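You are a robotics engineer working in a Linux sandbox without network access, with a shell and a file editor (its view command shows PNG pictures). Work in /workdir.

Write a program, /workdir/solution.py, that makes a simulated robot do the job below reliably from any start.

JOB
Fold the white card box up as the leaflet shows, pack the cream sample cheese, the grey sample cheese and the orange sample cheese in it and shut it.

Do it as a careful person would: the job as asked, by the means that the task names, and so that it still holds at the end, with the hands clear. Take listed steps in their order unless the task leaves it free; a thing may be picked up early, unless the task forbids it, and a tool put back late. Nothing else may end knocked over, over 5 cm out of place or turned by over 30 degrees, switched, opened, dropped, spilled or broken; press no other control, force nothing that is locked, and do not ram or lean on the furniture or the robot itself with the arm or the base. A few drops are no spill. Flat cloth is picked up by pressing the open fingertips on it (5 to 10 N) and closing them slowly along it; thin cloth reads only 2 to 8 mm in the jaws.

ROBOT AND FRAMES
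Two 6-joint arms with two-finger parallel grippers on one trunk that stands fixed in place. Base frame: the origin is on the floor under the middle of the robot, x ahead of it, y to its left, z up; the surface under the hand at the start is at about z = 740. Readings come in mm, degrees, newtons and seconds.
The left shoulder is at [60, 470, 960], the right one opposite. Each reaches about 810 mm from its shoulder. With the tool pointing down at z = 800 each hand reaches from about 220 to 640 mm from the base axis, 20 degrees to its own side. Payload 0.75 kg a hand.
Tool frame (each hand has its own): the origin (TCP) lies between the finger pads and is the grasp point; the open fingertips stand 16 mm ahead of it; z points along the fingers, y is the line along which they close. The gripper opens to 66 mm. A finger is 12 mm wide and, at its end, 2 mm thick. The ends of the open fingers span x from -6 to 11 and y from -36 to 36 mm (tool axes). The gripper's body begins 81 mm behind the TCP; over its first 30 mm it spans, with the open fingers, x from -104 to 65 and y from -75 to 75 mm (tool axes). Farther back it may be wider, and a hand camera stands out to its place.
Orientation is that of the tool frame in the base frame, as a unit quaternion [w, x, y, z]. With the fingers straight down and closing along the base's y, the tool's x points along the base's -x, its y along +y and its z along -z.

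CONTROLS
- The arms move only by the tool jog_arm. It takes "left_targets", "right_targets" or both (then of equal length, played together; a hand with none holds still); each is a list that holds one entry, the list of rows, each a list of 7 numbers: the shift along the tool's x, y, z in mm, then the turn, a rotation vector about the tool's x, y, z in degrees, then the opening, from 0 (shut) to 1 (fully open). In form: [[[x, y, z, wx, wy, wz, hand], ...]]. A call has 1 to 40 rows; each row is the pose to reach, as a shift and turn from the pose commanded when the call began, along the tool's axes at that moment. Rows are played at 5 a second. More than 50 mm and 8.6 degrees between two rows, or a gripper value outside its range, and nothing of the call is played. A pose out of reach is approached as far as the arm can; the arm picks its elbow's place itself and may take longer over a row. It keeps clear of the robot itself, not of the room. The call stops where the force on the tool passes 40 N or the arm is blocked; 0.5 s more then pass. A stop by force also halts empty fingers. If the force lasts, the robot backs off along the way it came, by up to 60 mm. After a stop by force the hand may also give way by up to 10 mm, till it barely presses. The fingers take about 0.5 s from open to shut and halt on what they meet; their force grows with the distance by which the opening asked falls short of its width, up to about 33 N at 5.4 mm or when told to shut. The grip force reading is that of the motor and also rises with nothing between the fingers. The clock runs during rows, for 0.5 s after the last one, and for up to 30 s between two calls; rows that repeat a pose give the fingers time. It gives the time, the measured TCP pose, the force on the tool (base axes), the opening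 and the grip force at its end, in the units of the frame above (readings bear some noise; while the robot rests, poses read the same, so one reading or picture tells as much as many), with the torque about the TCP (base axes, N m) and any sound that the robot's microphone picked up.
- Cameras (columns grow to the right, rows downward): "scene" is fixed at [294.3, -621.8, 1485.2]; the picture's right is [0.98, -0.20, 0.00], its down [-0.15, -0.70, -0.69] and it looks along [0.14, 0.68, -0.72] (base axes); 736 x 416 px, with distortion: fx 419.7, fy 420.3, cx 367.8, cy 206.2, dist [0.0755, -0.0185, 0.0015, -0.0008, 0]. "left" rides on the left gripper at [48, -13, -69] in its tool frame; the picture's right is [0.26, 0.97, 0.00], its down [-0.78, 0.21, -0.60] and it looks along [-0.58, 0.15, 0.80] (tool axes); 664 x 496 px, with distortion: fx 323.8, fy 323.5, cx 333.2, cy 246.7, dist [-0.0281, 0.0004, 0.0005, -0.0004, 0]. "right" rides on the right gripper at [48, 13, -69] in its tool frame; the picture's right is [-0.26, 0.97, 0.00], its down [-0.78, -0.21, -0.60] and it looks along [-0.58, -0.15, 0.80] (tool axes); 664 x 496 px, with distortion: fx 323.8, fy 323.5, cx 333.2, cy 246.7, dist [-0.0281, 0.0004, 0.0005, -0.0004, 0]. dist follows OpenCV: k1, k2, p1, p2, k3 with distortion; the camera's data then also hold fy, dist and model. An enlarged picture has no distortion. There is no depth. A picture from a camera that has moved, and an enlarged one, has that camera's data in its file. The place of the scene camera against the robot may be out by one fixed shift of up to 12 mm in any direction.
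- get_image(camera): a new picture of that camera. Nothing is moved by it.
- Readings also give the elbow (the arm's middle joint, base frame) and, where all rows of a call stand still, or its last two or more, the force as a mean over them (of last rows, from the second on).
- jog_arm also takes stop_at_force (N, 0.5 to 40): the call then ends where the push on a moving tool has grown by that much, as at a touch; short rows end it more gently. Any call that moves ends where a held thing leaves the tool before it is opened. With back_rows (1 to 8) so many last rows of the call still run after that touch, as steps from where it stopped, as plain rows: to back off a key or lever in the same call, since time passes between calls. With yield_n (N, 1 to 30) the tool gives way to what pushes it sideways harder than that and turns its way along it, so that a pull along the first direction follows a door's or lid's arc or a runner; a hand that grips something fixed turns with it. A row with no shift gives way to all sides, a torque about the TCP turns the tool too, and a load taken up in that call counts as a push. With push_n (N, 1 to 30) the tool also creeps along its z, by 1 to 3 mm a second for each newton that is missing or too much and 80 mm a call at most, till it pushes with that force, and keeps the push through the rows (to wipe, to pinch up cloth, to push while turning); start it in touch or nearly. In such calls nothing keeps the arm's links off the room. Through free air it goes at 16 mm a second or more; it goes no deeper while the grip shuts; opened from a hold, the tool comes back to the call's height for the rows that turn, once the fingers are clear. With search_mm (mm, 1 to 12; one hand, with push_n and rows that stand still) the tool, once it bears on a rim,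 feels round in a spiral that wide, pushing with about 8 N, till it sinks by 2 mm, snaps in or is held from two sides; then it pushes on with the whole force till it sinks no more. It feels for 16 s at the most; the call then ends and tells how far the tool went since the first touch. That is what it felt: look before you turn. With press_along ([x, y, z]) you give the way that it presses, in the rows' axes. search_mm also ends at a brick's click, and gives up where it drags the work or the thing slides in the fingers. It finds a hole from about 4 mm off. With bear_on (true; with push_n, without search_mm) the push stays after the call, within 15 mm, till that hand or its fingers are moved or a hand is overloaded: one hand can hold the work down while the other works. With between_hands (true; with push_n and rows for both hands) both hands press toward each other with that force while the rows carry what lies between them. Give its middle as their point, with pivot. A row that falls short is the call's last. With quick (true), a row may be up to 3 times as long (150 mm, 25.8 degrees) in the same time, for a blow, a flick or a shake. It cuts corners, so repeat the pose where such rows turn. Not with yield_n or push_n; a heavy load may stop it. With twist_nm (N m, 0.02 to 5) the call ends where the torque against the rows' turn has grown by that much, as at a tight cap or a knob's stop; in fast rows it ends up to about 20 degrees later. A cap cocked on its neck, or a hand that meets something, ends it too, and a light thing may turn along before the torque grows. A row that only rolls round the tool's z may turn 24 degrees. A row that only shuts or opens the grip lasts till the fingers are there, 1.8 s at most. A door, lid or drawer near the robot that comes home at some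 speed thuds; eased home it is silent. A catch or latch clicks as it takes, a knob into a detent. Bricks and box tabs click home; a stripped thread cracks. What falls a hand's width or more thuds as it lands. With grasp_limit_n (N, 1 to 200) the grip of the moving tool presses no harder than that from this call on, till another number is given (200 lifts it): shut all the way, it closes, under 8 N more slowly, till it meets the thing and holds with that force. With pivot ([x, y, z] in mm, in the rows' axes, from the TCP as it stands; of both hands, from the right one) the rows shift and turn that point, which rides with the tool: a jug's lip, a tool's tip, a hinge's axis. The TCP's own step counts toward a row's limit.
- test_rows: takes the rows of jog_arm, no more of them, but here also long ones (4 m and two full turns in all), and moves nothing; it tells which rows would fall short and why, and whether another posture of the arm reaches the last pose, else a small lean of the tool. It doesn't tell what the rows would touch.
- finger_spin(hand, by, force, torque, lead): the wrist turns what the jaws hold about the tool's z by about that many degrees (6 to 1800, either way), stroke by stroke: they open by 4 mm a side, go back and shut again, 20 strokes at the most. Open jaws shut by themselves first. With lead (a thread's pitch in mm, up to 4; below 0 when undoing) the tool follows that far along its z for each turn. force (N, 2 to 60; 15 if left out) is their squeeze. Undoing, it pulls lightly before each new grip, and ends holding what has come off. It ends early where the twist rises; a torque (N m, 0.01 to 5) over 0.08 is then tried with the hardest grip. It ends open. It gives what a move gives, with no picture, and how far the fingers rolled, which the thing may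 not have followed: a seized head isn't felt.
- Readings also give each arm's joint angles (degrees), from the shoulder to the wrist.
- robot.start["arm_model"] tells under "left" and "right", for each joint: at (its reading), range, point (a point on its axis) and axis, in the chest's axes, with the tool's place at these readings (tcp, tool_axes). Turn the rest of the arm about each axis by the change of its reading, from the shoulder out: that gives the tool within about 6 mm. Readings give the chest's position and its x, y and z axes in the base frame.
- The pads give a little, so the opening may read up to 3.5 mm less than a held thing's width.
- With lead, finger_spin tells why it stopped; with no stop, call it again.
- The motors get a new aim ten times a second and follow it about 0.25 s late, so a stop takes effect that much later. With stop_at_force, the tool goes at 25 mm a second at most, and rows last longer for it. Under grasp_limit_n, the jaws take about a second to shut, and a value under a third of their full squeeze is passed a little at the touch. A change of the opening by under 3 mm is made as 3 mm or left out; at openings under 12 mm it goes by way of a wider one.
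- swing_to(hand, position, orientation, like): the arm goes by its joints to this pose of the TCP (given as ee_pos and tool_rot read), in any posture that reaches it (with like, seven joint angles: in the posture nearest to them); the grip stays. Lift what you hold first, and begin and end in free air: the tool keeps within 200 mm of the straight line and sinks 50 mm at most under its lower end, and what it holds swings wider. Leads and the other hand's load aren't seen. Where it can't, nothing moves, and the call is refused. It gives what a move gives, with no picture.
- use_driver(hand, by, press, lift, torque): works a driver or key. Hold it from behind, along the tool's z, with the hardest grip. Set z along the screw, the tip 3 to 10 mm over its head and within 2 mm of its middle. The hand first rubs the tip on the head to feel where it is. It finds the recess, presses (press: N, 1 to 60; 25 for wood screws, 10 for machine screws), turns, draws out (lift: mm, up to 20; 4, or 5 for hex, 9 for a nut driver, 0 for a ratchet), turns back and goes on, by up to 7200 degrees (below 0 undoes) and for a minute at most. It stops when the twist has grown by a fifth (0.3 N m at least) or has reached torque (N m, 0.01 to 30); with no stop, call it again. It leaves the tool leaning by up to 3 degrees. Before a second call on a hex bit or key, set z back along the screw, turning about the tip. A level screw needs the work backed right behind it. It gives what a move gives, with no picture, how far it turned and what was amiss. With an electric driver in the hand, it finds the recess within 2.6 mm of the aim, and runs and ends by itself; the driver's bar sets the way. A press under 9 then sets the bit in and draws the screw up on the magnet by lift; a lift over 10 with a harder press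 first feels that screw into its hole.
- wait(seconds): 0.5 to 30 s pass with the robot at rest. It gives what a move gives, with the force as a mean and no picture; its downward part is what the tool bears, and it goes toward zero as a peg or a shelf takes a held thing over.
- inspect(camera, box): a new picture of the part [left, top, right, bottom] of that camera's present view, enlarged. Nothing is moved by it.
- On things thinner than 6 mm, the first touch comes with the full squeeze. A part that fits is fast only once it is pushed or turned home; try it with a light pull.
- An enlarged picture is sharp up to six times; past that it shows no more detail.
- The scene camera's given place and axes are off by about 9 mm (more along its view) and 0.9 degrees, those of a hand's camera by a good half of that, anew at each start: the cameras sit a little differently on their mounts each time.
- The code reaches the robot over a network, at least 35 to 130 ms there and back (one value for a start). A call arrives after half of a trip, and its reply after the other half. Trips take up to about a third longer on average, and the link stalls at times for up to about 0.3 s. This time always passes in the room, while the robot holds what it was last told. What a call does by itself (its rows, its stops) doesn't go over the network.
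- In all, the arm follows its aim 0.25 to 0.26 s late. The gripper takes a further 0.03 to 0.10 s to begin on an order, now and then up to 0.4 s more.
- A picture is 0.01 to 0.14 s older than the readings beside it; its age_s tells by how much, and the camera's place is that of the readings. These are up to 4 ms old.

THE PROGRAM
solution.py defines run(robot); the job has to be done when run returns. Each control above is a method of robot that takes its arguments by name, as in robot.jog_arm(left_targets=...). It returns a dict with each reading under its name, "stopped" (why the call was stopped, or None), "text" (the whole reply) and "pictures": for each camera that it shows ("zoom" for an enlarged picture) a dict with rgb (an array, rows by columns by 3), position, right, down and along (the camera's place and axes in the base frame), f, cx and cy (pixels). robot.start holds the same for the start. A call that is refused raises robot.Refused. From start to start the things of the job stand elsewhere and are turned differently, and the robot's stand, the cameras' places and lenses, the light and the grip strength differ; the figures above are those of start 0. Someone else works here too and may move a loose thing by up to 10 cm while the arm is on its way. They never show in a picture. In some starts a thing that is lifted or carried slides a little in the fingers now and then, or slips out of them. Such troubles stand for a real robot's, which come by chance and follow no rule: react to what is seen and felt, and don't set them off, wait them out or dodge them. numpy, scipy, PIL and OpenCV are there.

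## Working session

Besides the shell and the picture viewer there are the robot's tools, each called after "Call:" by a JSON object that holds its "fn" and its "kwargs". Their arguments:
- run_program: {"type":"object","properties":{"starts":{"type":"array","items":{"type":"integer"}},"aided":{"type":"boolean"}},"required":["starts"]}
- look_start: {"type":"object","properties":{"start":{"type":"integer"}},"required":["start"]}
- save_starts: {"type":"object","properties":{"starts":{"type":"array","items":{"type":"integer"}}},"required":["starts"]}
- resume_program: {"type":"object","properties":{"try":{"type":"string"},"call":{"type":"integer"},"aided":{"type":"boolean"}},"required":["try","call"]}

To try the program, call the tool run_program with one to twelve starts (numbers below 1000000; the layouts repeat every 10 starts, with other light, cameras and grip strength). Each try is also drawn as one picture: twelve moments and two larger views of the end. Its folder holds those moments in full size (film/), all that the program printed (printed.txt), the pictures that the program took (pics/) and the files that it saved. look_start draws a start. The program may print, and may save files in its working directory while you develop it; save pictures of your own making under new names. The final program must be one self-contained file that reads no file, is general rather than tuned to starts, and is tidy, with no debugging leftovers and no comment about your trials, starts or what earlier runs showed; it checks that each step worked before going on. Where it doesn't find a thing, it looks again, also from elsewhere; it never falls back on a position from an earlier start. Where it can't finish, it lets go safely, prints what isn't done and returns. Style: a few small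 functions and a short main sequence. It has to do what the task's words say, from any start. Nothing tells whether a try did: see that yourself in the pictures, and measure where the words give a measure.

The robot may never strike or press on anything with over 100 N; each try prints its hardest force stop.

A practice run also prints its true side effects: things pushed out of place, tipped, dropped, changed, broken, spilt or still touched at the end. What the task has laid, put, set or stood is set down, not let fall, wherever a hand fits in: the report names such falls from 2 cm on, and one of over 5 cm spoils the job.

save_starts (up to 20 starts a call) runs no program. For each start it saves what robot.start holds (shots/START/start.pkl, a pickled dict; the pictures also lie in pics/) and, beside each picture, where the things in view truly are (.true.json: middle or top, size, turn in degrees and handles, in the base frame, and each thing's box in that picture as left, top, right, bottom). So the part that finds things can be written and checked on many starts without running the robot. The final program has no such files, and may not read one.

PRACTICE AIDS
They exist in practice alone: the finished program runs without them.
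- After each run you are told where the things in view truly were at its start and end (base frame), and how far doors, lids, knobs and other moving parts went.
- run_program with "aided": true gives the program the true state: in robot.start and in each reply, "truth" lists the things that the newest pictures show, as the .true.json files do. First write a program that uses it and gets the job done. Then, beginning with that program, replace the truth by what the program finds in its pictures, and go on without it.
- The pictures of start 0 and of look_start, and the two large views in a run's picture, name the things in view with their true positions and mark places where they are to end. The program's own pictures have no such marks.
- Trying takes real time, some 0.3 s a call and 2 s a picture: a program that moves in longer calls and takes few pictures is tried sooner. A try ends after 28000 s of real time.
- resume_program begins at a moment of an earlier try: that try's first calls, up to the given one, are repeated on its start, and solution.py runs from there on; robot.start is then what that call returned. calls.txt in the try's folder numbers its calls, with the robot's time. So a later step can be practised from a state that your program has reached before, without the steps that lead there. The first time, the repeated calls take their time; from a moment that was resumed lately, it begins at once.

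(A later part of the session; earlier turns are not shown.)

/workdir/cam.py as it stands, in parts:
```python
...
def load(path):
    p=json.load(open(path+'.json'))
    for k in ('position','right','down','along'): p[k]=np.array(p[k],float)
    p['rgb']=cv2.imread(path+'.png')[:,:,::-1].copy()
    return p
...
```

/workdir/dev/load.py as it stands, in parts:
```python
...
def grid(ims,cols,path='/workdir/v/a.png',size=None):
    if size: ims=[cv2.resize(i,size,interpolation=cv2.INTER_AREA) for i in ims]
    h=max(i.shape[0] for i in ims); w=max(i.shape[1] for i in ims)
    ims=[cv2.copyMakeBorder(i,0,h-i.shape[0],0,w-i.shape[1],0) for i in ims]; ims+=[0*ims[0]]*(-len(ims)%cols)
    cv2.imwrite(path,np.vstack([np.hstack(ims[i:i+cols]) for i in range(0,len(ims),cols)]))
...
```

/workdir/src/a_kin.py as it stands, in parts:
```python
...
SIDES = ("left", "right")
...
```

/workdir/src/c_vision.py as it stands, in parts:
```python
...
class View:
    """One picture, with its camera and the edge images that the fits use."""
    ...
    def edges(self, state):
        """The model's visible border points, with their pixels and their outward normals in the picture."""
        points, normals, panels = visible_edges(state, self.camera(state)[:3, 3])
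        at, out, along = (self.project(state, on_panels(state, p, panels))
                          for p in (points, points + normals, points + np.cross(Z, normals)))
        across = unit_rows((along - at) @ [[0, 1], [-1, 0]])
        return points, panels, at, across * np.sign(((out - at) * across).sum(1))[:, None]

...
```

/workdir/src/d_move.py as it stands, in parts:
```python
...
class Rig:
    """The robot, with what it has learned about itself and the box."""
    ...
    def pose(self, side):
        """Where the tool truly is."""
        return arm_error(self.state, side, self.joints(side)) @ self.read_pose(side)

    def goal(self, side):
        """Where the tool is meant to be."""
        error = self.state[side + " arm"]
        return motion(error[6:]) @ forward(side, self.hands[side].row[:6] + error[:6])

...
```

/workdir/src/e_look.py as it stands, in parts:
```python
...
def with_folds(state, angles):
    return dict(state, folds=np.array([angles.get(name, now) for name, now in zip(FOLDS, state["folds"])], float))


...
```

```bash
cd /workdir; cat src/g_fold.py src/h_pack.py src/i_shut.py src/y_main.py; cat dev/f1.py
```

```text
# ---------------------------------------------------------------- the folding steps

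def fold(rig, name):
    return rig.state["folds"][FOLDS.index(name)]


def bend_panel(hold, name, length, y, s, top, dwell, stiffness):
    """Lift a panel at the far (1) or near (-1) side, or the flap (0), with the right hand and hold it overbent."""
    rig, facing = hold.rig, s or -1
    pry_lean, force, lean = {1: (4, 18, 30), -1: (0, 12, -8), 0: (0, 12, 0)}[s]
    if fold(rig, name) < 9:
        pry_up(hold, "right", Stance(crease_frame(rig.state, name), pry_lean, facing), length, y, force)
        look(rig, {name: 18})
    sweep = Sweep(rig, "right", Stance(crease_frame(rig.state, name), lean, facing), length, y, 12, stiffness=stiffness)
    sweep.carry(hold, top)
    rig.robot.wait(seconds=dwell)
    sweep.leave(top)


def raise_side(rig, s):
    with Hold(rig, "left", (0, 45), 35, -1) as hold:
        bend_panel(hold, ("side", s), 49.5, -50 * s, s, 148 + 2 * s, 30, 0.24)


def turn_back_ear(rig, s):
    with Hold(rig, "left", (0, 45), 35, -1) as hold:
        fold_ear(hold, "right", s, -1, 7)


def turn_front_ear(rig, s):
    with Hold(rig, "right", (0, -25), 20) as hold:
        fold_ear(hold, "left", s, 1, 22)


def curl_front(rig):
    """Fold rim and inner wall back over the front wall while that lies flat, so that they stay as a hook."""
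    if fold(rig, "rim") + fold(rig, "inner") < 7:
        with Hold(rig, "right", (0, -25), 20) as hold:
            pry_up(hold, "left", Stance(crease_frame(rig.state, "rim"), -24), 54.1, -12, 10, roll=34)
        look(rig, {"rim": 10, "inner": 8})
    sweep = Sweep(rig, "left", Stance(crease_frame(rig.state, "rim")), 55, -58, 9, (-31, -42), 0.13, 7)
    rig.move(left=[sweep.beyond(60)])
    with Hold(rig, "right", (0, 89), 35, force=13, run_in=30) as hold:
        sweep.carry(hold, 135)
        rig.robot.wait(seconds=10)
        sweep.leave(135)


def lift_front(rig):
    """Bring the front wall up against the ears, and leave it standing off the table."""
    with Hold(rig, "right", (0, -15), 25) as hold:
        if fold(rig, "front") < 10:
            lift_hook(hold, fold(rig, "rim") + fold(rig, "inner"))
            look(rig, {"front": 12})
        frame = crease_frame(rig.state, "front")
        raise_front(hold, frame, 8, 91)
        rig.robot.wait(seconds=10)
        leave_front(rig, frame)


def close_front(rig):
    """Roll the inner wall over the ears and click its tabs home."""
    with Hold(rig, "right", (0, -108), 20) as hold:
        frame = crease_frame(rig.state, "front")
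        raise_front(hold, frame, 40, 87)
        roll_over(hold, frame)
        lock_front(rig, Stance(frame, -14))


def bend_wing(rig, s):
    with Hold(rig, "left", (0, -155), 30, -1, roll=20) as hold:
        bend_panel(hold, ("wing", s), 42, -245 * s, s, 160, 4, 0.2)


def bend_flap(rig):
    with Hold(rig, "left", (0, -155), 30, -1, roll=20) as hold:
        bend_panel(hold, "flap", 41.7, 0, 0, 96, 2, 0.13)


def raise_back(rig):
    """Carry the lid up by its flap till the back wall stands against the ears."""
    with Hold(rig, "left", (0, 15), 24, -1):
        frame = crease_frame(rig.state, "back")
        rig.move(right=[on_flap(frame, 0, clear) for clear in ((60, 70), (40, 10), (22, -3))])
        rig.move(60, right=[on_flap(frame, 0)])
        rig.move(120, right=[on_flap(frame, wall) for wall in range(10, 101, 10)]); note(rig, "up")
        rig.robot.wait(seconds=15)
        rig.move(150, right=[on_flap(frame, wall) for wall in range(90, 41, -12)]); note(rig, "down")
        rig.move(150, right=[on_flap(frame, 42, (10, 60))])


# ---------------------------------------------------------------- packing the cheeses

CHEESE_RADIUS = 26.0
CHEESE_GRIP = 4.0
PLACES = ((-31, -28, 0), (31, -28, 0), (0, 26, -85))  # x, y and the hand's heading in the box frame


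class Stand:
    """Where a cheese stands, and from which heading the left hand takes it there."""

    def __init__(self, point, heading=None):
        away = point - SHOULDER["left"]
        self.point, self.heading = point, np.degrees(np.arctan2(away[1], away[0])) if heading is None else heading

    def aim(self, lean, height=0.0, opening=None):
        axes = (turn(Z, self.heading) @ turn(Y, -lean))[:3, :3]
        return Aim(self.point + (20 + height) * Z, -axes[:, 2], axes[:, 1], (2.5, 0, 9), opening)

    def least_lean(self, rig):
        spare = motion(10 * unit((self.point - SHOULDER["left"]) * (1, 1, 0)))
        for lean in range(6, 53, 2):
            if all(rig.solve("left", spare @ self.aim(lean, height).pose) is not None for height in (0, 70)):
                return lean
        raise Failed("a cheese is out of reach")


def carry_cheese(rig, start, end):
    lean = max(start.least_lean(rig), end.least_lean(rig) - 4)
    end_lean = max(end.least_lean(rig), lean - 6); print("lean", lean, end_lean, end.point)
    rig.move(options={"grasp_limit_n": CHEESE_GRIP}, left=[start.aim(lean, 45, FULL_OPENING)])
    rig.move(80, left=[start.aim(lean)] * 2 + [start.aim(lean, 0, 0)] * 8); note(rig, "gripped")
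    rig.move(120, left=[start.aim(lean, 66), end.aim(end_lean, 63)]); note(rig, "over")
    rig.move(60, left=[end.aim(end_lean, height) for height in (8, 2, 0)]); note(rig, "down")
    rig.move(80, left=[end.aim(end_lean, 0, 58)] * 3); note(rig, "open")
    rig.move(80, left=[end.aim(end_lean, 70, 58)])


# ---------------------------------------------------------------- shutting the lid

def on_lid(angle, radius):
    """Place in the back crease's frame of a fingertip on the lid, which has turned so far in all."""
    return np.add(on_arc(min(angle, 90), 49), on_arc(angle, radius, HALF_CARD + 1))


def before_front(front, clear=0.0, height=41.0, push=0.0):
    return front.aim(2.5 + clear, height, -1, 8, -52, 0, (-push, 0, 0))


def behind_lid(back, angle, forward, down):
    """One finger on the lid and one behind the back wall."""
    return back.span(on_lid(angle, 52), (2.5, 38), (-forward, -down))


def lower_lid(rig, back, front):
    """Push the lid over from behind, while the left hand keeps the box from sliding."""
    rig.move(options={"grasp_limit_n": 200}, left=[before_front(front, 40, 120), before_front(front, 14)],
             right=[back.aim(x, z, -1, 8, -70) for x, z in ((240, 170), (230, 75), (160, 65))]); note(rig, "ready")
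    pushes = []
    for angle, radius, roll, opening, force in ((32, 135, -70, 8, 0), (50, 115, -66, 8, 0.4), (70, 88, -60, 8, 0.9), (90, 62, -54, 24, 1.5),
                                                (105, 48, -46, 48, 3), (120, 47, -38, 66, 3.5), (135, 48, -32, 66, 3.5),
                                                (147, 49, -30, 66, 3.5), (156, 50, -30, 66, 3.5)):
        push = -force * np.sin(np.radians(angle)), 0, force * np.cos(np.radians(angle))
        pushes.append(back.aim(*on_lid(angle, radius), -1, opening, roll, 0, push))
    stops = [before_front(front, push=0.6 * np.hypot(*aim.push[:2])) for aim in pushes]
    for i in ((0,6),(6,9)):
        rig.move(70, left=stops[slice(*i)], right=pushes[slice(*i)]); note(rig, "over"); tipnote(rig,"r","right",back)
    rig.move(30, left=[before_front(front, push=4)] * 3, right=[behind_lid(back, 156, 5, 3.5)] * 3); note(rig, "seated"); tipnote(rig,"r","right",back); tipnote(rig,"l","left",front)


def tuck_flap(rig, back, front):
    """With the right hand behind the box, fold the flap in with the left and draw it down behind the front wall."""
    def tucking(upper, short=0.0, push=0.0):
        return front.span(np.add(upper, (short, min(short, 22))), (2.5 + short, 40 + min(short, 22) * 0.6), (-push, 0))

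    rig.move(80, left=[before_front(front, 5), before_front(front, 40), tucking((-15, 84), 50), tucking((-15, 84), 24)], right=[behind_lid(back, 156, 0, 3.5)] * 4); note(rig, "before"); tipnote(rig,"r","right",back)
    rig.move(30, left=[tucking((-15, 84), short, push) for short, push in ((18, 1), (9, 3), (0, 5), (0, 8))],
             right=[behind_lid(back, 156, forward, down) for forward, down in ((0, 3), (2, 2), (4, 1), (7, 1))]); note(rig, "tucked"); tipnote(rig,"r","right",back); tipnote(rig,"l","left",front); snap(rig,150,(0,0,50))
    rig.move(30, left=[tucking((x, z), 0, 8) for x, z in ((-15, 74), (-14, 64), (-13, 55))],
             right=[behind_lid(back, angle, 7, down) for angle, down in ((160, 1), (164, 1), (168, 3))]); note(rig, "drawn"); tipnote(rig,"r","right",back); tipnote(rig,"l","left",front)
    rig.move(40, left=[tucking((-13, 55), short, push) for short, push in ((0, 6), (4, 3), (10, 0), (30, 0))],
             right=[behind_lid(back, angle, forward, down) for angle, forward, down in ((169, 5, 6), (171, 2, 8), (175, 0, 10), (179, 0, 11))]); note(rig, "in")


def shut_lid(rig):
    back, front = Stance(crease_frame(rig.state, "back"), 0, -1), Stance(crease_frame(rig.state, "front"))
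    lower_lid(rig, back, front)
    tuck_flap(rig, back, front)
    rig.robot.wait(seconds=10)
    rig.move(60, right=[behind_lid(back, 179, 0, 3), back.span((-48, 62), (8, 46)), back.span((-30, 130), (26, 114))],
             left=[before_front(front, clear, height) for clear, height in ((35, 60), (40, 80), (50, 140))])


# ---------------------------------------------------------------- the job

TRAY_PLACE = (-75, {"left": (0, 50), "right": (0, -200)})
LID_PLACE = (35, {"left": (0, 25), "right": (0, -170)})
WORK_YAW = 4.0

# What to do, where, and for each panel its least, usual and largest angle afterwards.
FOLDING = (
    *((partial(raise_side, s=s), TRAY_PLACE, {("side", s): (80, 88, 100)}) for s in (1, -1)),
    *((partial(turn_back_ear, s=s), TRAY_PLACE, {("back ear", s): (78, 90, 110)}) for s in (-1, 1)),
    *((partial(turn_front_ear, s=s), TRAY_PLACE, {("front ear", s): (70, 82, 105)}) for s in (-1, 1)),
    (curl_front, TRAY_PLACE, {"rim": (35, 60, 95), "inner": (0, 15, 60)}),
    (lift_front, TRAY_PLACE, {"front": (30, 48, 95)}),
    (close_front, TRAY_PLACE, {"front": (84, 90, 96), "rim": (75, 90, 105), "inner": (75, 89, 105)}),
    *((partial(bend_wing, s=s), LID_PLACE, {("wing", s): (85, 92, 110)}) for s in (1, -1)),
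    (bend_flap, LID_PLACE, {"flap": (35, 55, 85)}),
    (raise_back, LID_PLACE, {"back": (22, 40, 95)}),
)


def place_box(rig, y, spots):
    """Slide the box to where both hands can work on it, unless it is there."""
    for _ in range(4):
        if np.all(abs(rig.state["box"][[0, 1, 5]] - (rig.work_x, y, WORK_YAW - 2)) < (13, 14, 6.5)):
            return
        slide_box(rig, (rig.work_x, y, WORK_YAW), spots)
        stand_back(rig)
        look(rig); note(rig, "slid")
    raise Failed("the box could not be slid into reach")


def clear_hands(rig):
    for side in SIDES:
        rig.rise(side, 120)


def fold_step(rig, action, place, angles):
    for _ in range(3):
        try:
            place_box(rig, *place)
            action(rig)
        except Failed as why:
            print("trying again:", why)
            clear_hands(rig)
        stand_back(rig)
        look(rig, {name: usual for name, (_, usual, _) in angles.items()}); note(rig, "== " + str(list(angles)))
        if all(least <= fold(rig, name) <= largest for name, (least, _, largest) in angles.items()):
            return
    raise Failed(f"these panels are not folded: {list(angles)}")
def main(rig):
    if DRY: rig.work_x=400; note(rig,'start')
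    else:
        QUIET.update(('top','swung','pinched','nudged','grasped','lifted','let go','under','raised','shut','out','over','gripped','down','open','ready','roll','l','r','down','pressed','up'))
        rig.work_x=max(400,table_edge(*(lambda v:(rig.state,v))(calibrate(rig)))+80)
    for step in FOLDING: fold_step(rig,*step)
    place_box(rig,*LID_PLACE)
    for c,pl in zip(('cream','grey','orange'),PLACES):
        p=np.array([420,250,740.]) if DRY else np.r_[rig.tc[c][:2]+rig.off[:2],740]
        if not DRY:
            rig.move(left=[watch_pose('left',p)]); look(rig); p=np.r_[rig.tc[c][:2]+rig.off[:2],740]
            rig.move(left=[Stand(p).aim(Stand(p).least_lean(rig),45,66)]); look(rig); p=np.r_[rig.tc[c][:2]+rig.off[:2],740]
        carry_cheese(rig,Stand(p),Stand(B(rig,*pl[:2],1.5),rig.state['box'][5]+pl[2])); stand_back(rig); look(rig); tell(rig,'== packed')
    shut_lid(rig); stand_back(rig); look(rig,{'lid':92,'back':89,'flap':87}); tell(rig,'== shut')
```

```bash
cd /workdir; cat dev/devlib.py dev/getck.py dev/logs.py dev/chk.py dev/ck dev/load.py; ls dev runs | tr '\n' ' '; nproc; free -g
```

```text
import pickle, base64, zlib, time
np.set_printoptions(precision=2, suppress=True, linewidth=200)
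TN={'right side':('side',-1),'left side':('side',1),'right front ear':('front ear',-1),'left front ear':('front ear',1),'right back ear':('back ear',-1),'left back ear':('back ear',1),'right lid wing':('wing',-1),'left lid wing':('wing',1),'front wall':'front','wall top':'rim','inner wall':'inner','back wall':'back','lid':'lid','lid flap':'flap'}
def short(n): return n if isinstance(n,str) else ''.join(w[0] for w in n[0].split())+'-+'[n[1]>0]
def truth(rig):
    T=list(SEEN.values()) or rig.reading.get('truth') or []
    ang={TN[t['name'][15:]]:t['now'] for t in T if 'now' in t}
    b=[t for t in T if t['name']=='white card box']
    return (None if not b else np.array([*b[0]['centre'],b[0]['tilt'],0,b[0]['yaw']%360-180])),ang
LAST={}; SEEN={}
def tell(rig,tag=''):
    b,ang=truth(rig)
    s=f"[{rig.robot.n}] {tag} t={rig.reading['t']:.0f} {None if b is None else ','.join(f'{v:.0f}' for v in b[[0,1,5]])} "+' '.join(f'{short(k)}={v:.0f}' for k,v in ang.items() if abs(v-LAST.get(k,0))>1.5); LAST.update(ang)
    for h in SIDES:
        e=(rig.pose(h)[:3,3]-rig.goal(h)[:3,3])
        if rig.pose(h)[2,3]<900 and (h,e.round(0).tolist())!=LAST.get(h): s+=f" |{h[0]} {','.join(f'{v:.0f}' for v in e)} F{np.linalg.norm(rig.reading[h+'_ft_force']):.0f} w{rig.reading[h+'_gripper_width']:.0f}"
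        LAST[h]=(h,e.round(0).tolist())
    snd=[l for l in rig.reading['text'].split('\n') if not l.startswith(('t:','left_','right_','chest','left joints','right joints'))]
    print(s,*snd)
class Count:
    def __init__(s,r,n=0): s._r=r; s.n=n; s.start=r.start; s.Refused=r.Refused
    def __getattr__(s,k):
        f=getattr(s._r,k)
        def g(**kw):
            s.n+=1; r=f(**kw)
            if r.get('truth') is not None: SEEN.update({t['name']:t for t in r['truth']})
            return r
        return g
def checkpoint(rig,name=''): logit(rig); print('checkpoint',name,'call',rig.robot.n)
def restore(robot,blob):
    d=pickle.loads(zlib.decompress(base64.b64decode(blob))); rig=Rig(Count(robot,d.pop('n')))
    for h,v in d.pop('hands').items():
        if 'row' not in v: v['row']=np.r_[v['q'],v['opening'],np.zeros(6)]
        rig.hands[h].__dict__.update({k:v[k] for k in('row','command','lag')})
    sc=d.pop('scene0'); sc['rgb']=np.zeros((416,736,3),np.uint8)
    rig.robot.start=dict(robot.start,pictures={'scene':sc}); rig.__dict__.update(d); return rig
def keep(view,name):
    pickle.dump((view.name,view.lens,view.q),open(f'view_{name}.pkl','wb'))
def B(rig,u,v,h): return apply(box_pose(rig.state),(u,v,h))
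def Bd(rig,d): return box_pose(rig.state)[:3,:3]@np.array(d,float)
def snap(rig,r=170,mid=(0,0,20)): return rig.scene_view(B(rig,*mid),r)
def relocate(rig,search=False):
    v=rig.scene_view(B(rig,0,-70,0),260); b,ang=truth(rig)
    for k,a in ang.items(): rig.state['folds'][FOLDS.index(k)]=a
    if search: rig.state=search_box(rig.state,v,40,12)
    rig.state,_=fit(rig.state,[v],{'box':BOX_LOOSE}); print('located',rig.state['box'],agreement(rig.state,[v]))
DRY=False
def shot(*a,**k): pass
def setf(rig,name,a): rig.state['folds'][FOLDS.index(name)]=a
def grip(rig,h,w,limit=None,rows=3):
    hd=rig.hands[h]; hd.row=hd.row.copy(); hd.row[6]=w
    if DRY: return
    rig.play({h:[(hd.command,w/66)]*rows},**({} if limit is None else {'grasp_limit_n':limit}))
def ang(rig,name): return rig.state['folds'][FOLDS.index(name)] if DRY else truth(rig)[1].get(name,np.nan)
def tipat(rig,h,tip): return apply(np.linalg.inv(box_pose(rig.state)),apply(rig.pose(h),tip)).round(1) if not DRY else 0
LOG={}
def pack(rig):
    d={k:v for k,v in rig.__dict__.items() if k not in('robot','reading','hands')}
    d['hands']={h:dict(rig.hands[h].__dict__) for h in SIDES}; d['n']=rig.robot.n
    d['reading']={k:v for k,v in rig.reading.items() if k!='pictures'}; d['scene0']={k:v for k,v in rig.robot.start['pictures']['scene'].items() if k!='rgb'}
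    return pickle.dumps(d)
def logit(rig):
    with open('log.pkl','ab') as f: pickle.dump((rig.robot.n,pack(rig)),f)
_play0=Rig.play
def _logplay(self,aims,**k):
    try: _play0(self,aims,**k)
    finally: logit(self)
Rig.play=_logplay
def run(robot):
    rig=restore(robot,BLOB) if BLOB else Rig(Count(robot))
    try: main(rig)
    except Failed as e: print('FAILED',e)
def truebox(rig):
    if DRY: return
    b,a=truth(rig)
    if b is not None: rig.state['box'][[0,1,5]]=b[[0,1,5]]+[2,3,.6]
def A(rig,p,pointing,closing,tip=(3,0,16),w=None,push=(0,0,0)): return Aim(B(rig,*p),Bd(rig,pointing),Bd(rig,closing),tip,w,Bd(rig,push))
QUIET=set()
def note(rig,tag):
    if tag not in QUIET: tell(rig,'  '+tag)
def tipnote(rig,tag,h,st):
    if tag in QUIET: return
    if DRY: return tell(rig,tag)
    w=rig.reading[h+'_gripper_width']; M=np.linalg.inv(st.frame)@rig.pose(h); c=st.aim(0,0,1,0).tip[0]; f=st.facing; b,a=truth(rig)
    print(f'  [{rig.robot.n}] {tag} w={w:.1f} F={rig.reading[h+"_finger_force"]}',apply(M,(c,-f*w/2,16))[[0,2]].round(1),apply(M,(c,f*w/2,16))[[0,2]].round(1),' '.join(f'{short(k)}={v:.0f}' for k,v in a.items() if abs(v-LAST.get(k,0))>1.5))
def held(rig,h,*a,**k):
    H=Hold(rig,h,*a,**k); H.stance.frame[:3,3]+=apply(rig.goal(h),H.aim().tip)-H.stance.frame[:3,3]; return H
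def vdump(views): return [(v.name,{k:(cv2.imencode('.png',x)[1] if k=='rgb' else x) for k,x in v.lens.items()},v.q) for v in views]
def fulltruth(rig):
    b,a=truth(rig); rig.__dict__.setdefault('tf',{}).update(a)
    if b is not None: rig.tb=b
    rig.__dict__.setdefault('tc',{}).update({t['name'].split()[0]:t['centre'] for t in SEEN.values() if 'cheese' in t['name']})
def calnote(rig,views,prior):
    rig.reading=rig.robot.wait(seconds=.5); fulltruth(rig); rig.off=rig.state['box'][[0,1,5]]-rig.tb[[0,1,5]] if 'tb' in rig.__dict__ else 0
    print('cal off',rig.off,'agree',np.array([agreement(rig.state,[v])[0] for v in views]).round(2),'edge',table_edge(rig.state,views))
    pickle.dump((vdump(views),rig.state,prior,rig.__dict__.get('tb'),rig.tc),open(f'cal_{rig.robot.n}.pkl','wb'))
def looknote(rig,views,expected):
    fulltruth(rig)
    pickle.dump((vdump(views),rig.state,expected,rig.tb[[0,1,5]]+rig.off,dict(rig.tf),rig.tc),open(f'look_{rig.robot.n:03d}.pkl','wb'))
    rig.state=with_folds(rig.state,rig.tf); rig.state['box']=rig.state['box'].copy(); rig.state['box'][[0,1,5]]=rig.tb[[0,1,5]]+rig.off
import pickle,glob
def getck(spec):
    """'runs/x/ck.pkl' or 'RUN:CALL'"""
    if spec.endswith('.pkl'): d=pickle.load(open(spec,'rb'))
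    else:
        r,n=spec.split(':'); f=open(glob.glob(f"/workdir/runs/{int(r.split(chr(115))[0]):03d}_start{r.split(chr(115))[1] if chr(115) in r else chr(42)}")[0]+'/log.pkl','rb'); L={}
        try:
            while 1: k,v=pickle.load(f); L[k]=v
        except EOFError: pass
        n=int(n); d=pickle.loads(L[max(k for k in L if k<=n)]); d['n']=n
        if n not in L and max(L)>n: d['state']=pickle.loads(L[min(k for k in L if k>n)])['state']
    d['scene0'].pop('rgb',None); return d
#!/usr/bin/env python3
"""logs.py RUNsSTART side n0 n1: tip places in the box frame (actual, goal), forces"""
exec(open('/workdir/dev/load.py').read())
r=sys.argv[1].split('s'); f=open(glob.glob(f'/workdir/runs/{int(r[0]):03d}_start{r[1] if len(r)>1 else "*"}')[0]+'/log.pkl','rb')
while 1:
    try: n,v=pickle.load(f)
    except EOFError: break
    if not int(sys.argv[3])<=n<=int(sys.argv[4]): continue
    d=pickle.loads(v); R=Rig.__new__(Rig); R.state=d['state']; R.reading=d['reading']; R.hands={h:type('H',(),d['hands'][h]) for h in SIDES}
    s=f'{n} '
    for h in SIDES:
        if h[0] not in sys.argv[2]: continue
        M=np.linalg.inv(box_pose(R.state)); w=R.reading[h+'_gripper_width']; J=lambda p: ','.join(f'{v:.0f}' for v in p)
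        s+=f"|{h[0]} w{w:.0f} tips {J(apply(M@R.pose(h),(2.5,-w/2-1,16)))} {J(apply(M@R.pose(h),(2.5,w/2+1,16)))} e {J(apply(M@R.pose(h),(2.5,0,16))-apply(M@R.goal(h),(2.5,0,16)))} F {J(R.reading[h+'_ft_force'])} "
    T=R.reading.get('truth') or []; b=[t for t in T if t['name']=='white card box']
    ang={short(TN[t['name'][15:]]):t['now'] for t in T if 'now' in t}
    print(s,J([*b[0]['centre'][:2],b[0]['yaw']%360-180]) if b else '',' '.join(f'{k}={v:.0f}' for k,v in ang.items() if abs(v-LAST.get(k,0))>2),'STOP' if R.reading['stopped'] else ''); LAST.update(ang)
#!/usr/bin/env python3
"""chk.py experiment.py [ck.pkl]: dry run with clearance checks; shot(rig) draws."""
exec(open('/workdir/dev/load.py').read()); exec(open('/workdir/dev/body.py').read())
from scipy.spatial import ConvexHull
SHOTS=[]
def hulls(side,pose,opening):
    out=[]
    for lo,hi in (((-20,-75,-100),(20,75,-68)),((-38,-22,-130),(20,22,-80)),((-62,-10,-125),(-38,10,-105)),((20,-22,-92),(60,22,-68)),((-30,-28,-225),(25,28,-130))):
        out.append(apply(pose,_box(lo,hi,999)))
    out.append(apply(pose@motion((-88,0,-110),(0,27,0)),_box((-23,-25,-14),(23,25,14),999)))
    for f in fingers(opening):
        out.append(apply(pose,f[f[:,2]>-35])); out.append(apply(pose,f[f[:,2]<-31]))
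    q=inverse(side,pose)
    if q is not None:
        a=arm_pts(side,q); out+=[a[:len(_FA)],a[len(_FA):]]
    return out
def draw(state,hands,tag='',views=((-90,0),(180,0),(180,89.9)),scale=1.15,size=(430,380),mid=None):
    tris=[]
    for side,(pose,op) in hands.items():
        for P in hulls(side,pose,op):
            for s in ConvexHull(P,qhull_options='QJ').simplices: tris.append((P[s],(200,120,60) if side=='left' else (60,90,210)))
    for name,m in panel_poses(state['folds'],box_pose(state)).items():
        o=np.array(PANELS[name][3],float); o=apply(m,np.c_[o,np.zeros(len(o))]); c=o.mean(0)
        col=(235,235,235) if name in('floor','lid') else (150,230,230) if 'ear' in str(name) else (170,225,170) if isinstance(name,tuple) else (220,190,230)
        for a,b in zip(o,np.roll(o,-1,0)): tris.append((np.array([a,b,c]),col))
    ims=[]; mid=apply(box_pose(state),(0,0,70) if mid is None else mid)
    for az,el in views:
        az,el=np.radians([az,el]); e=np.array([np.cos(az)*np.cos(el),np.sin(az)*np.cos(el),np.sin(el)]); r=unit(np.cross(Z,e)); u=np.cross(e,r)
        W,H=size; im=np.full((H,W,3),255,np.uint8); zb=np.full((H,W),-1e9)
        pr=lambda P: np.c_[W/2+(P-mid)@r*scale,H/2-(P-mid)@u*scale,(P-mid)@e]
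        for T,col in tris:
            p=pr(T); n=np.cross(T[1]-T[0],T[2]-T[0]); 
            if np.linalg.norm(n)<1e-3: continue
            n=unit(n); sh=.55+.45*abs(n@unit(e+.5*u+.3*r))
            lo=np.clip(np.floor(p[:,:2].min(0))-1,0,(W,H)).astype(int); hi=np.clip(np.ceil(p[:,:2].max(0))+2,0,(W,H)).astype(int)
            if (hi<=lo).any(): continue
            m=np.zeros((hi[1]-lo[1],hi[0]-lo[0]),np.uint8); cv2.fillConvexPoly(m,np.round((p[:,:2]-lo)*16).astype(np.int32),1,8,4)
            yy,xx=np.nonzero(m); yy+=lo[1]; xx+=lo[0]
            if abs(n@e)>.03: co=np.linalg.solve(np.c_[p[:,:2],np.ones(3)],p[:,2]); z=np.clip(co[0]*xx+co[1]*yy+co[2],p[:,2].min(),p[:,2].max())
            else: z=np.full(len(xx),p[:,2].max()); sh=.3
            k=z>zb[yy,xx]; zb[yy[k],xx[k]]=z[k]; im[yy[k],xx[k]]=np.array(col)*sh
        if el<.01: y=int(pr(np.array([[0,0,740.]]))[0,1]); cv2.line(im,(0,y+1),(W,y+1),(60,140,190),1)
        cv2.putText(im,f'{tag} az{np.degrees(az):.0f}',(3,12),0,.4,(0,0,0)); ims.append(im)
    return ims
def panel_gaps(state,P):
    """least distance from points to each panel's faces"""
    out={}
    for name,m in panel_poses(state['folds'],box_pose(state)).items():
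        L=apply(np.linalg.inv(m),P); hull=cv2.convexHull(np.float32(PANELS[name][3]))[:,0]
        d=np.max([(L[:,:2]-a)@unit([b[1]-a[1],a[0]-b[0]]) for a,b in zip(hull,np.roll(hull,-1,0))],0)
        out[name]=(np.hypot(np.maximum(d,0),np.maximum(abs(L[:,2])-0,0))-1.5).min()
    return out
class Fake:
    Refused=Exception
    def __init__(s): s.start={'t':0}
    def wait(s,**k): return RIG.reading
def shot(rig,tag='',**k): SHOTS.extend(draw(rig.state,{h:(rig.goal(h),rig.hands[h].row[6]) for h in SIDES},tag,**k))
LOW=[]; TR={}; STAT={}
def _aims(self,side,track):
    TR[side]=track; h=self.hands[side]; h.row=track[-1]; self.reading[side+'_gripper_width']=60; self.reading[side+'_finger_force']=9; return track
def _play(self,aims,**kw):
    global RIG; RIG=self
    n=len(next(iter(aims.values()))); self.reading['t']+=n/5+.6; self.robot.n+=1+(n-1)//40
    for i in range(n):
        parts={}
        for h in SIDES:
            row=TR[h][i] if h in aims else self.hands[h].row; e=self.state[h+' arm']
            parts[h]=hand_parts(h,motion(e[6:])@forward(h,row[:6]+e[:6]),row[6])
            if h in aims:
                for k,v in (('stand',stand_gap(parts[h])),('table',min(parts[h][k][:,2].min() for k in('body','arm'))-740),('q4',abs(row[4])),('q5',175-abs(row[5])),('q3',175-abs(row[3])),('q1',90-row[1])):
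                    STAT[h[0]+k]=min(STAT.get(h[0]+k,1e9),v)
        for h in aims:
            P=np.vstack(list(parts[h].values())); P=P[P[:,2]<785]
            LOW.append(P)
            if len(P): STAT['-ymax']=min(STAT.get('-ymax',1e9),-P[:,1].max() if P[:,1].max()>130 else 99); STAT['-xmax']=min(STAT.get('-xmax',1e9),-P[:,0].max() if P[:,0].max()>540 else 99)
        STAT['hh']=min(STAT.get('hh',1e9),gap(*parts.values()))
def tell(rig,tag=''):
    s=f'{tag:12s} t={rig.reading["t"]:.0f} '+' '.join(f'{k}={v:.0f}' for k,v in STAT.items() if v<30); STAT.clear()
    for h in SIDES:
        for k,P in hand_parts(h,rig.goal(h),rig.hands[h].row[6]).items():
            g={short(n) if not isinstance(n,str) else n:v for n,v in panel_gaps(rig.state,P).items() if v<6}
            if g: s+=f' |{h[0]}.{k} '+','.join(f'{n}:{v:.0f}' for n,v in g.items())
    print(s)
Rig.commands=_aims; Rig.play=_play
def snap(*a,**k): pass
def checkpoint(*a): pass
def relocate(*a,**k): pass
DRY=True
def look(rig,expected=None): rig.state=with_folds(rig.state,expected or {})
if __name__=='__main__':
    BLOB=None
    if len(sys.argv)>2:
        exec(open('/workdir/dev/getck.py').read()); d=getck(sys.argv[2]); BLOB=base64.b64encode(zlib.compress(pickle.dumps(d)))
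    exec(open(sys.argv[1]).read())
    try: run(Fake())
    except Failed as e: print('FAILED',e)
    if SHOTS: grid(SHOTS,3)
#!/bin/bash
python3 /workdir/dev/chk.py "$@" | sed 's/|[lr].f. [a-z+,:0-9-]*//g' | grep "=.*=\|FAIL\||"
import glob,pickle,json,sys,os
exec(''.join(open(f).read() for f in sorted(glob.glob('/workdir/src/[a-y]_*.py')))+open('/workdir/dev/devlib.py').read())
def grid(ims,cols,path='/workdir/v/a.png',size=None):
    if size: ims=[cv2.resize(i,size,interpolation=cv2.INTER_AREA) for i in ims]
    h=max(i.shape[0] for i in ims); w=max(i.shape[1] for i in ims)
    ims=[cv2.copyMakeBorder(i,0,h-i.shape[0],0,w-i.shape[1],0) for i in ims]; ims+=[0*ims[0]]*(-len(ims)%cols)
    cv2.imwrite(path,np.vstack([np.hstack(ims[i:i+cols]) for i in range(0,len(ims),cols)]))
def lastrun(): return sorted(glob.glob('/workdir/runs/*'),key=lambda s:int(s.split('/')[-1].split('_')[0]))[-1]
def zooms(n=3,cols=3,size=(520,400),pat='*zoom*'): grid([cv2.imread(f) for f in sorted(glob.glob(lastrun()+f'/pics/{pat}.png'))][-n:],cols,size=size)
dev: body.py chk.py ck devlib.py e1.py e10.py e11.py e12.py e13.py e14.py e15.py e16.py e17.py e18.py e19.py e2.py e20.py e21.py e22.py e23.py e24.py e25.py e26.py e27.py e28.py e29.py e3.py e30.py e31.py e4.py e5.py e6.py e7.py e8.py e9.py f1.py getck.py kin.py lib0.py load.py logs.py outline_fit.py t1.py t10.py t11.py t12.py t13.py t14.py t2.py t3.py t4.py t5.py t6.py t7.py t8.py t9.py vis0.py  runs: 002_start0 003_start0 004_start0 005_start0 006_start0 007_start0 008_start0 009_start0 010_start0 011_start0 012_start0 013_start0 014_start0 015_start0 016_start0 017_start0 018_start0 019_start0 020_start0 021_start0 022_start0 023_start0 024_start0 025_start0 026_start0 027_start0 028_start0 029_start0 030_start0 031_start0 032_start0 033_start0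 034_start0 035_start0 036_start0 037_start0 038_start0 039_start0 040_start0 041_start0 042_start0 043_start0 044_start0 045_start0 046_start0 047_start0 048_start0 049_start0 050_start0 051_start0 052_start0 053_start0 054_start0 055_start0 056_start0 057_start8 058_start13 058_start15 058_start17 2
               total        used        free      shared  buff/cache   available
Mem:               3           0           3           0           0           3
Swap:              0           0           0
```

```bash
cd /workdir; cat > dev/txt.py <<'E'
exec(open('/workdir/dev/load.py').read())
r=sys.argv[1].split('s'); f=open(glob.glob(f'/workdir/runs/{int(r[0]):03d}_start{r[1] if len(r)>1 else "*"}')[0]+'/log.pkl','rb')
while 1:
    try: n,v=pickle.load(f)
    except EOFError: break
    if not int(sys.argv[2])<=n<=int(sys.argv[3]): continue
    d=pickle.loads(v); R=d['reading']
    ex=[l for l in R['text'].split('\n') if not l.startswith(('t:','left_','right_','chest','left joints','right joints'))]
    if ex or R['stopped']: print(n,R['t'],R['stopped'],ex)
E
python3 dev/txt.py 58s13 0 200; python3 dev/logs.py 58s13 lr 136 156; sed -n 140,152p runs/058_start13/calls.txt | cut -c1-200
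```

```text
136 |l w30 tips 43,52,29 76,51,29 e -4,-5,-4 F 16,-14,-8 |r w10 tips -5,-15,5 7,-15,5 e 1,3,1 F -2,-1,18  400,-79,-1 fe+=140 s+=92 be+=90 be-=90 s-=86 fe-=83 
137 |l w40 tips 47,93,89 89,93,88 e 0,1,-2 F 13,-10,-5 |r w10 tips -5,-15,5 7,-14,5 e 1,3,1 F 0,1,20  400,-79,-1 fe+=82 s+=84 
138 |l w40 tips 47,94,89 88,94,89 e 0,1,-2 F 13,-10,-6 |r w10 tips -6,-68,106 6,-68,106 e -0,-1,2 F 9,6,-4  400,-79,-1  
139 |l w40 tips -120,142,214 -85,166,214 e 0,1,1 F 0,1,-6 |r w10 tips -135,-237,218 -143,-228,218 e -0,-1,4 F 7,5,1  400,-79,-1  
143 |l w40 tips -117,143,216 -82,166,217 e 0,1,3 F 1,1,-4 |r w10 tips -4,-19,13 8,-19,13 e 2,-1,-1 F -7,-7,3  400,-79,-1  
144 |l w40 tips -117,143,217 -82,166,217 e 0,0,4 F 1,0,-3 |r w10 tips -4,-18,5 8,-18,5 e 2,-1,0 F -6,-6,20  400,-79,-1  
145 |l w66 tips 18,122,71 18,190,71 e -1,-1,-3 F -5,5,3 |r w10 tips -4,-18,5 8,-18,5 e 2,-1,0 F -6,-6,20  400,-79,-1  
146 |l w66 tips 18,122,15 18,190,13 e -2,-1,-2 F 0,-2,4 |r w10 tips -4,-18,5 8,-18,5 e 2,-1,0 F -6,-6,20  400,-79,-1  
147 |l w66 tips 18,123,4 18,191,1 e -2,0,-1 F -1,1,13 |r w10 tips -4,-18,5 8,-18,5 e 2,-1,0 F -6,-5,20  400,-79,-1  
148 |l w58 tips 18,126,4 17,186,1 e -2,1,-1 F -5,12,20 |r w10 tips -4,-18,5 8,-18,5 e 2,-1,0 F -4,-10,22  400,-79,-1  
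149 |l w54 tips 17,126,3 17,173,33 e -3,3,-5 F -11,32,21 |r w10 tips -3,-18,5 8,-18,5 e 2,-0,0 F -2,-9,21  400,-79,-1 inner=32 rim=10 fe+=85 fe-=101 
150 |l w64 tips 45,150,69 39,213,91 e 23,28,21 F 10,-15,-5 |r w10 tips 1,-24,5 12,-24,5 e 6,-6,1 F -1,3,2  405,-86,-4 s+=74 inner=10 rim=-0 fe-=83 fe+=64 
151 |l w64 tips 45,151,70 39,214,91 e 23,28,21 F 9,-12,-4 |r w10 tips 7,-77,124 19,-77,124 e 13,-9,20 F 8,7,-3  406,-86,-4  
155 |l w64 tips 82,176,114 78,234,82 e 22,37,22 F -13,6,2 |r w10 tips 4,-70,124 16,-70,124 e 13,-9,20 F 8,7,-3  406,-86,-4  
156 |l w64 tips 82,175,115 78,233,83 e 22,36,22 F -12,6,1 |r w10 tips 14,60,36 25,59,36 e 20,-6,20 F -8,-8,4  406,-86,-4  
140 333.4 s inspect
141 333.6 s get_image
142 333.8 s get_image
143 339.3 s jog_arm
144 340.7 s jog_arm
145 343.3 s jog_arm
146 344.4 s jog_arm
147 345.8 s jog_arm
148 347.3 s jog_arm
149 350.2 s jog_arm
150 352.6 s jog_arm
151 354.9 s jog_arm
152 355.0 s inspect
```

```bash
cd /workdir; python3 - <<'E'
exec(open('/workdir/dev/load.py').read())
f=open('runs/058_start13/log.pkl','rb')
while 1:
    try: n,v=pickle.load(f)
    except EOFError: break
    if n in(148,149,150):
        d=pickle.loads(v); R=d['reading']; print(n,[k for k in R]); print(R['text']); 
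        for h in SIDES: print(h,d['hands'][h]['command'][:3,3])
E
grep -n "" runs/058_start13/printed.txt | sed -n 1,40p | cut -c1-220; ls runs/058_start13 | head -30
```

```text
148 ['stopped', 'text', 't', 'left_ee_pos', 'left_tool_rot', 'left_ft_force', 'left_ft_torque', 'left_gripper_width', 'left_finger_force', 'left_joint angles', 'left_elbow', 'right_ee_pos', 'right_tool_rot', 'right_ft_force', 'right_ft_torque', 'right_gripper_width', 'right_finger_force', 'right_joint angles', 'right_elbow', "left joints allow a turn about the tool's z of", "right joints allow a turn about the tool's z of", 'chest position', 'chest axes', 'truth']
t: 347.3
left_ee_pos: [417.2, 80.2, 758.5]
left_tool_rot: [0.198, -0.034, 0.979, -0.028]
left_ft_force: [-5.2, 12.4, 19.5]
left_ft_torque: [0.34, 0.05, -0.02]
left_gripper_width: 58.1
left_finger_force: 11.8
left_joint angles: [53.8, 42.8, 0.0, 88.4, -29.2, 36.5, 79.5]
left_elbow: [206.2, 269.9, 1139.9]
right_ee_pos: [401.2, -107.5, 757.9]
right_tool_rot: [-0.127, 0.697, 0.697, 0.108]
right_ft_force: [-4.5, -10.1, 21.6]
right_ft_torque: [-0.1, 0.07, 0.06]
right_gripper_width: 9.8
right_finger_force: 0.6
right_joint angles: [40.6, 39.8, 0.0, 93.5, 25.6, 37.9, 111.5]
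right_elbow: [241.0, -315.1, 1152.1]
left joints allow a turn about the tool's z of: [250.0, -90.0]
right joints allow a turn about the tool's z of: [60.0, -280.0]
chest position: [-0.6, 0.2, 960.0]
chest axes: [[1.0, 0.0, 0.0007], [0.0, 1.0, -0.0001], [-0.0007, 0.0001, 1.0]]
left [401.89  59.87 756.38]
right [389.98 -99.08 749.31]
149 ['stopped', 'text', 't', 'left_ee_pos', 'left_tool_rot', 'left_ft_force', 'left_ft_torque', 'left_gripper_width', 'left_finger_force', 'left_joint angles', 'left_elbow', 'right_ee_pos', 'right_tool_rot', 'right_ft_force', 'right_ft_torque', 'right_gripper_width', 'right_finger_force', 'right_joint angles', 'right_elbow', "left joints allow a turn about the tool's z of", "right joints allow a turn about the tool's z of", 'chest position', 'chest axes', 'truth']
t: 350.2
left_ee_pos: [419.4, 63.3, 771.7]
left_tool_rot: [0.189, 0.03, 0.945, 0.265]
left_ft_force: [-11.1, 31.9, 21.4]
left_ft_torque: [-0.34, 0.0, -0.19]
left_gripper_width: 53.8
left_finger_force: 10.6
left_joint angles: [60.5, 65.2, 0.0, 44.8, -34.5, 87.6, 63.8]
left_elbow: [206.0, 211.0, 1032.1]
right_ee_pos: [401.6, -106.8, 757.9]
right_tool_rot: [-0.126, 0.699, 0.695, 0.109]
right_ft_force: [-2.0, -8.9, 20.6]
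right_ft_torque: [-0.19, 0.21, 0.04]
right_gripper_width: 9.8
right_finger_force: 0.4
right_joint angles: [40.7, 39.8, 0.0, 93.5, 25.7, 37.7, 111.8]
right_elbow: [240.0, -315.0, 1152.1]
left joints allow a turn about the tool's z of: [230.0, -110.0]
right joints allow a turn about the tool's z of: [60.0, -170.0]
chest position: [-0.7, 0.3, 960.0]
chest axes: [[1.0, 0.0, 0.0008], [0.0, 1.0, -0.0002], [-0.0008, 0.0002, 1.0]]
left [392.85  31.27 764.99]
right [389.03 -97.08 749.87]
150 ['stopped', 'text', 't', 'left_ee_pos', 'left_tool_rot', 'left_ft_force', 'left_ft_torque', 'left_gripper_width', 'left_finger_force', 'left_joint angles', 'left_elbow', 'right_ee_pos', 'right_tool_rot', 'right_ft_force', 'right_ft_torque', 'right_gripper_width', 'right_finger_force', 'right_joint angles', 'right_elbow', "left joints allow a turn about the tool's z of", "right joints allow a turn about the tool's z of", 'chest position', 'chest axes', 'truth']
t: 352.6
left_ee_pos: [443.3, 98.7, 834.9]
left_tool_rot: [0.217, -0.029, 0.963, 0.159]
left_ft_force: [10.1, -14.6, -4.9]
left_ft_torque: [0.18, -0.04, -0.13]
left_gripper_width: 64.4
left_finger_force: 0.0
left_joint angles: [55.2, 45.4, 0.0, 68.7, -33.1, 71.2, 71.1]
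left_elbow: [205.9, 260.1, 1127.9]
right_ee_pos: [405.5, -112.8, 758.2]
right_tool_rot: [-0.123, 0.697, 0.699, 0.106]
right_ft_force: [-0.6, 2.8, 2.2]
right_ft_torque: [0.11, -0.09, -0.13]
right_gripper_width: 9.8
right_finger_force: 0.0
right_joint angles: [40.0, 39.7, 0.0, 93.4, 24.7, 38.3, 111.5]
right_elbow: [242.1, -317.1, 1152.8]
left joints allow a turn about the tool's z of: [240.0, -100.0]
right joints allow a turn about the tool's z of: [60.0, -280.0]
chest position: [-0.1, 0.2, 960.0]
chest axes: [[1.0, 0.0, 0.0001], [0.0, 1.0, -0.0001], [-0.0001, 0.0001, 1.0]]
left [424.09  68.55 832.72]
right [ 395.43 -111.08  745.97]
1:cal off [ 4.95 -0.67  0.16] agree [0.87 1.   1.   1.   1.   1.   1.   1.   1.   1.   1.   1.   1.   1.   0.99 0.87 0.85] edge 293.0
2:[44]   slid t=82 418,-68,2 
3:[52]   slid t=93 402,-73,2 
4:  [59] rolled w=50.2 F=8.3 [-7.1  4. ] [39.4 22.7] s+=27
5:[73]   == [('side', 1)] t=162 395,-76,-3 s+=84
6:  [80] rolled w=55.2 F=12.1 [-9.8  3.8] [41.3 24.4] s-=30
7:[94]   == [('side', -1)] t=230 401,-78,-1 s-=87 be-=-13 fe-=-13
8:[106]   == [('back ear', -1)] t=258 402,-79,-1 be-=91
9:[118]   == [('back ear', 1)] t=285 401,-80,-1 be+=90
10:[130]   == [('front ear', -1)] t=309 401,-80,-2 s-=86 fe-=83
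11:[142]   == [('front ear', 1)] t=333 400,-79,-1 fe+=82
12:  [149] rolled w=53.8 F=10.6 [-2.1  0.8] [43.6 29.2] fe-=101 rim=10 inner=32 fe+=85
13:[167]   == ['rim', 'inner'] t=388 408,-85,-3 inner=10 s+=80 be+=87 fe+=64
14:[180]   == ['rim', 'inner'] t=424 408,-84,-3 s+=82
15:[193]   == ['rim', 'inner'] t=461 408,-83,-3 
16:FAILED these panels are not folded: ['rim', 'inner']
cal_36.pkl
calls.txt
film
film.png
log.pkl
look_044.pkl
look_052.pkl
look_063.pkl
look_073.pkl
look_084.pkl
look_094.pkl
look_106.pkl
look_118.pkl
look_130.pkl
look_142.pkl
look_154.pkl
look_167.pkl
look_180.pkl
look_193.pkl
pics
printed.txt
solution.py
```

```bash
cd /workdir; cat > dev/forces.py <<'E'
exec(open('/workdir/dev/load.py').read())
for a in sys.argv[1:]:
  r=a.split('s'); f=open(glob.glob(f'/workdir/runs/{int(r[0]):03d}_start{r[1] if len(r)>1 else "*"}')[0]+'/log.pkl','rb'); out=[];dr=[]
  while 1:
    try: n,v=pickle.load(f)
    except EOFError: break
    d=pickle.loads(v); R=Rig.__new__(Rig); R.state=d['state']; R.reading=d['reading']; R.hands={h:type('H',(),d['hands'][h]) for h in SIDES}
    for h in SIDES:
        F=np.array(R.reading[h+'_ft_force'])
        if np.linalg.norm(F)>29: out.append(f"{n}{h[0]}:{np.linalg.norm(F):.0f}({','.join(f'{x:.0f}' for x in F)})")
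        e=np.linalg.norm((R.pose(h)-R.goal(h))[:3,3])
        if R.goal(h)[2,3]>810 and not R.hands[h].row[7:].any() and e>8: dr.append(f'{n}{h[0]}:{e:.0f}')
  print(a,' '.join(out[:40])); print('   drift',' '.join(dr[:20]))
E
python3 dev/forces.py 57s8 58s13 58s15 58s17
```

```text
57s8 141l:33(-8,26,19) 221r:30(-15,-6,26) 252r:30(-19,-14,20)
   drift 45r:8 46r:8
58s13 79r:32(-14,-14,24) 80r:34(-20,-16,22) 149l:40(-11,32,21)
   drift 150l:41 151l:42 151r:25 155l:48 155r:25 156l:47 157l:47 162l:45 163l:45 163r:26 164l:39 164r:17 168l:48 168r:18 169l:47 170l:47 175l:44 176l:45 176r:26 177l:39
58s15 57r:30(-15,-9,24) 98r:29(-18,-16,16) 99l:31(-11,15,25) 299r:32(-19,-14,21)
   drift 113r:9 114r:9 170l:13
58s17 162l:30(-6,22,19) 216l:39(-16,22,27) 217l:39(-16,22,28) 247l:39(-15,22,27) 248l:36(-14,20,26)
   drift 165l:17 172l:8 173l:8 221l:12 252l:17
```

```bash
cd /workdir; cat > dev/lk.py <<'E'
exec(open('/workdir/dev/load.py').read())
def unv(vs): return [View(n,{k:(cv2.imdecode(x,1) if k=='rgb' else x) for k,x in l.items()},q) for n,l,q in vs]
def loadlook(f):
    vs,st,ex,tb,tf,tc=pickle.load(open(f,'rb'))[:6]; true=with_folds(st,tf); true['box']=st['box'].copy(); true['box'][[0,1,5]]=tb
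    return unv(vs),st,ex,true,tc
def over(v,st,col=(0,0,255),im=None,crop=True):
    im=v.lens['rgb'][...,::-1].copy() if im is None else im
    if st is not None:
        for p in v.edges(st)[2]: 
            if abs(p).max()<3000: cv2.circle(im,tuple((p*16).astype(int)),8,col,-1,16,4)
    return im
E
ls runs/057_start8/look* | xargs -n1 basename | tr '\n' ' '; python3 - <<'E'
exec(open('/workdir/dev/lk.py').read())
ims=[]
for n in (55,107,159,203):
    f=min(glob.glob('runs/057_start8/look*'),key=lambda s:abs(int(s[-7:-4])-n)); vs,st,ex,true,tc=loadlook(f); print(f,ex,[v.rgb.shape for v in vs])
    ims+=[over(v,true) for v in vs]
grid(ims,3,size=(600,440))
E
```

```text
look_044.pkl look_055.pkl look_065.pkl look_076.pkl look_086.pkl look_098.pkl look_110.pkl look_122.pkl look_134.pkl look_146.pkl look_159.pkl look_169.pkl look_179.pkl look_203.pkl look_211.pkl look_227.pkl look_237.pkl look_245.pkl look_256.pkl look_266.pkl look_277.pkl look_287.pkl look_300.pkl look_304.pkl look_308.pkl look_318.pkl look_322.pkl look_326.pkl look_336.pkl look_340.pkl look_344.pkl look_354.pkl look_369.pkl runs/057_start8/look_055.pkl {('side', 1): 18} [(416, 736, 3), (496, 664, 3), (496, 664, 3)]
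runs/057_start8/look_110.pkl {('back ear', 1): 90} [(416, 736, 3), (496, 664, 3), (496, 664, 3)]
runs/057_start8/look_159.pkl {'rim': 60, 'inner': 15} [(416, 736, 3), (496, 664, 3), (496, 664, 3)]
runs/057_start8/look_203.pkl {'front': 90, 'rim': 90, 'inner': 89} [(416, 736, 3), (496, 664, 3), (496, 664, 3)]
```

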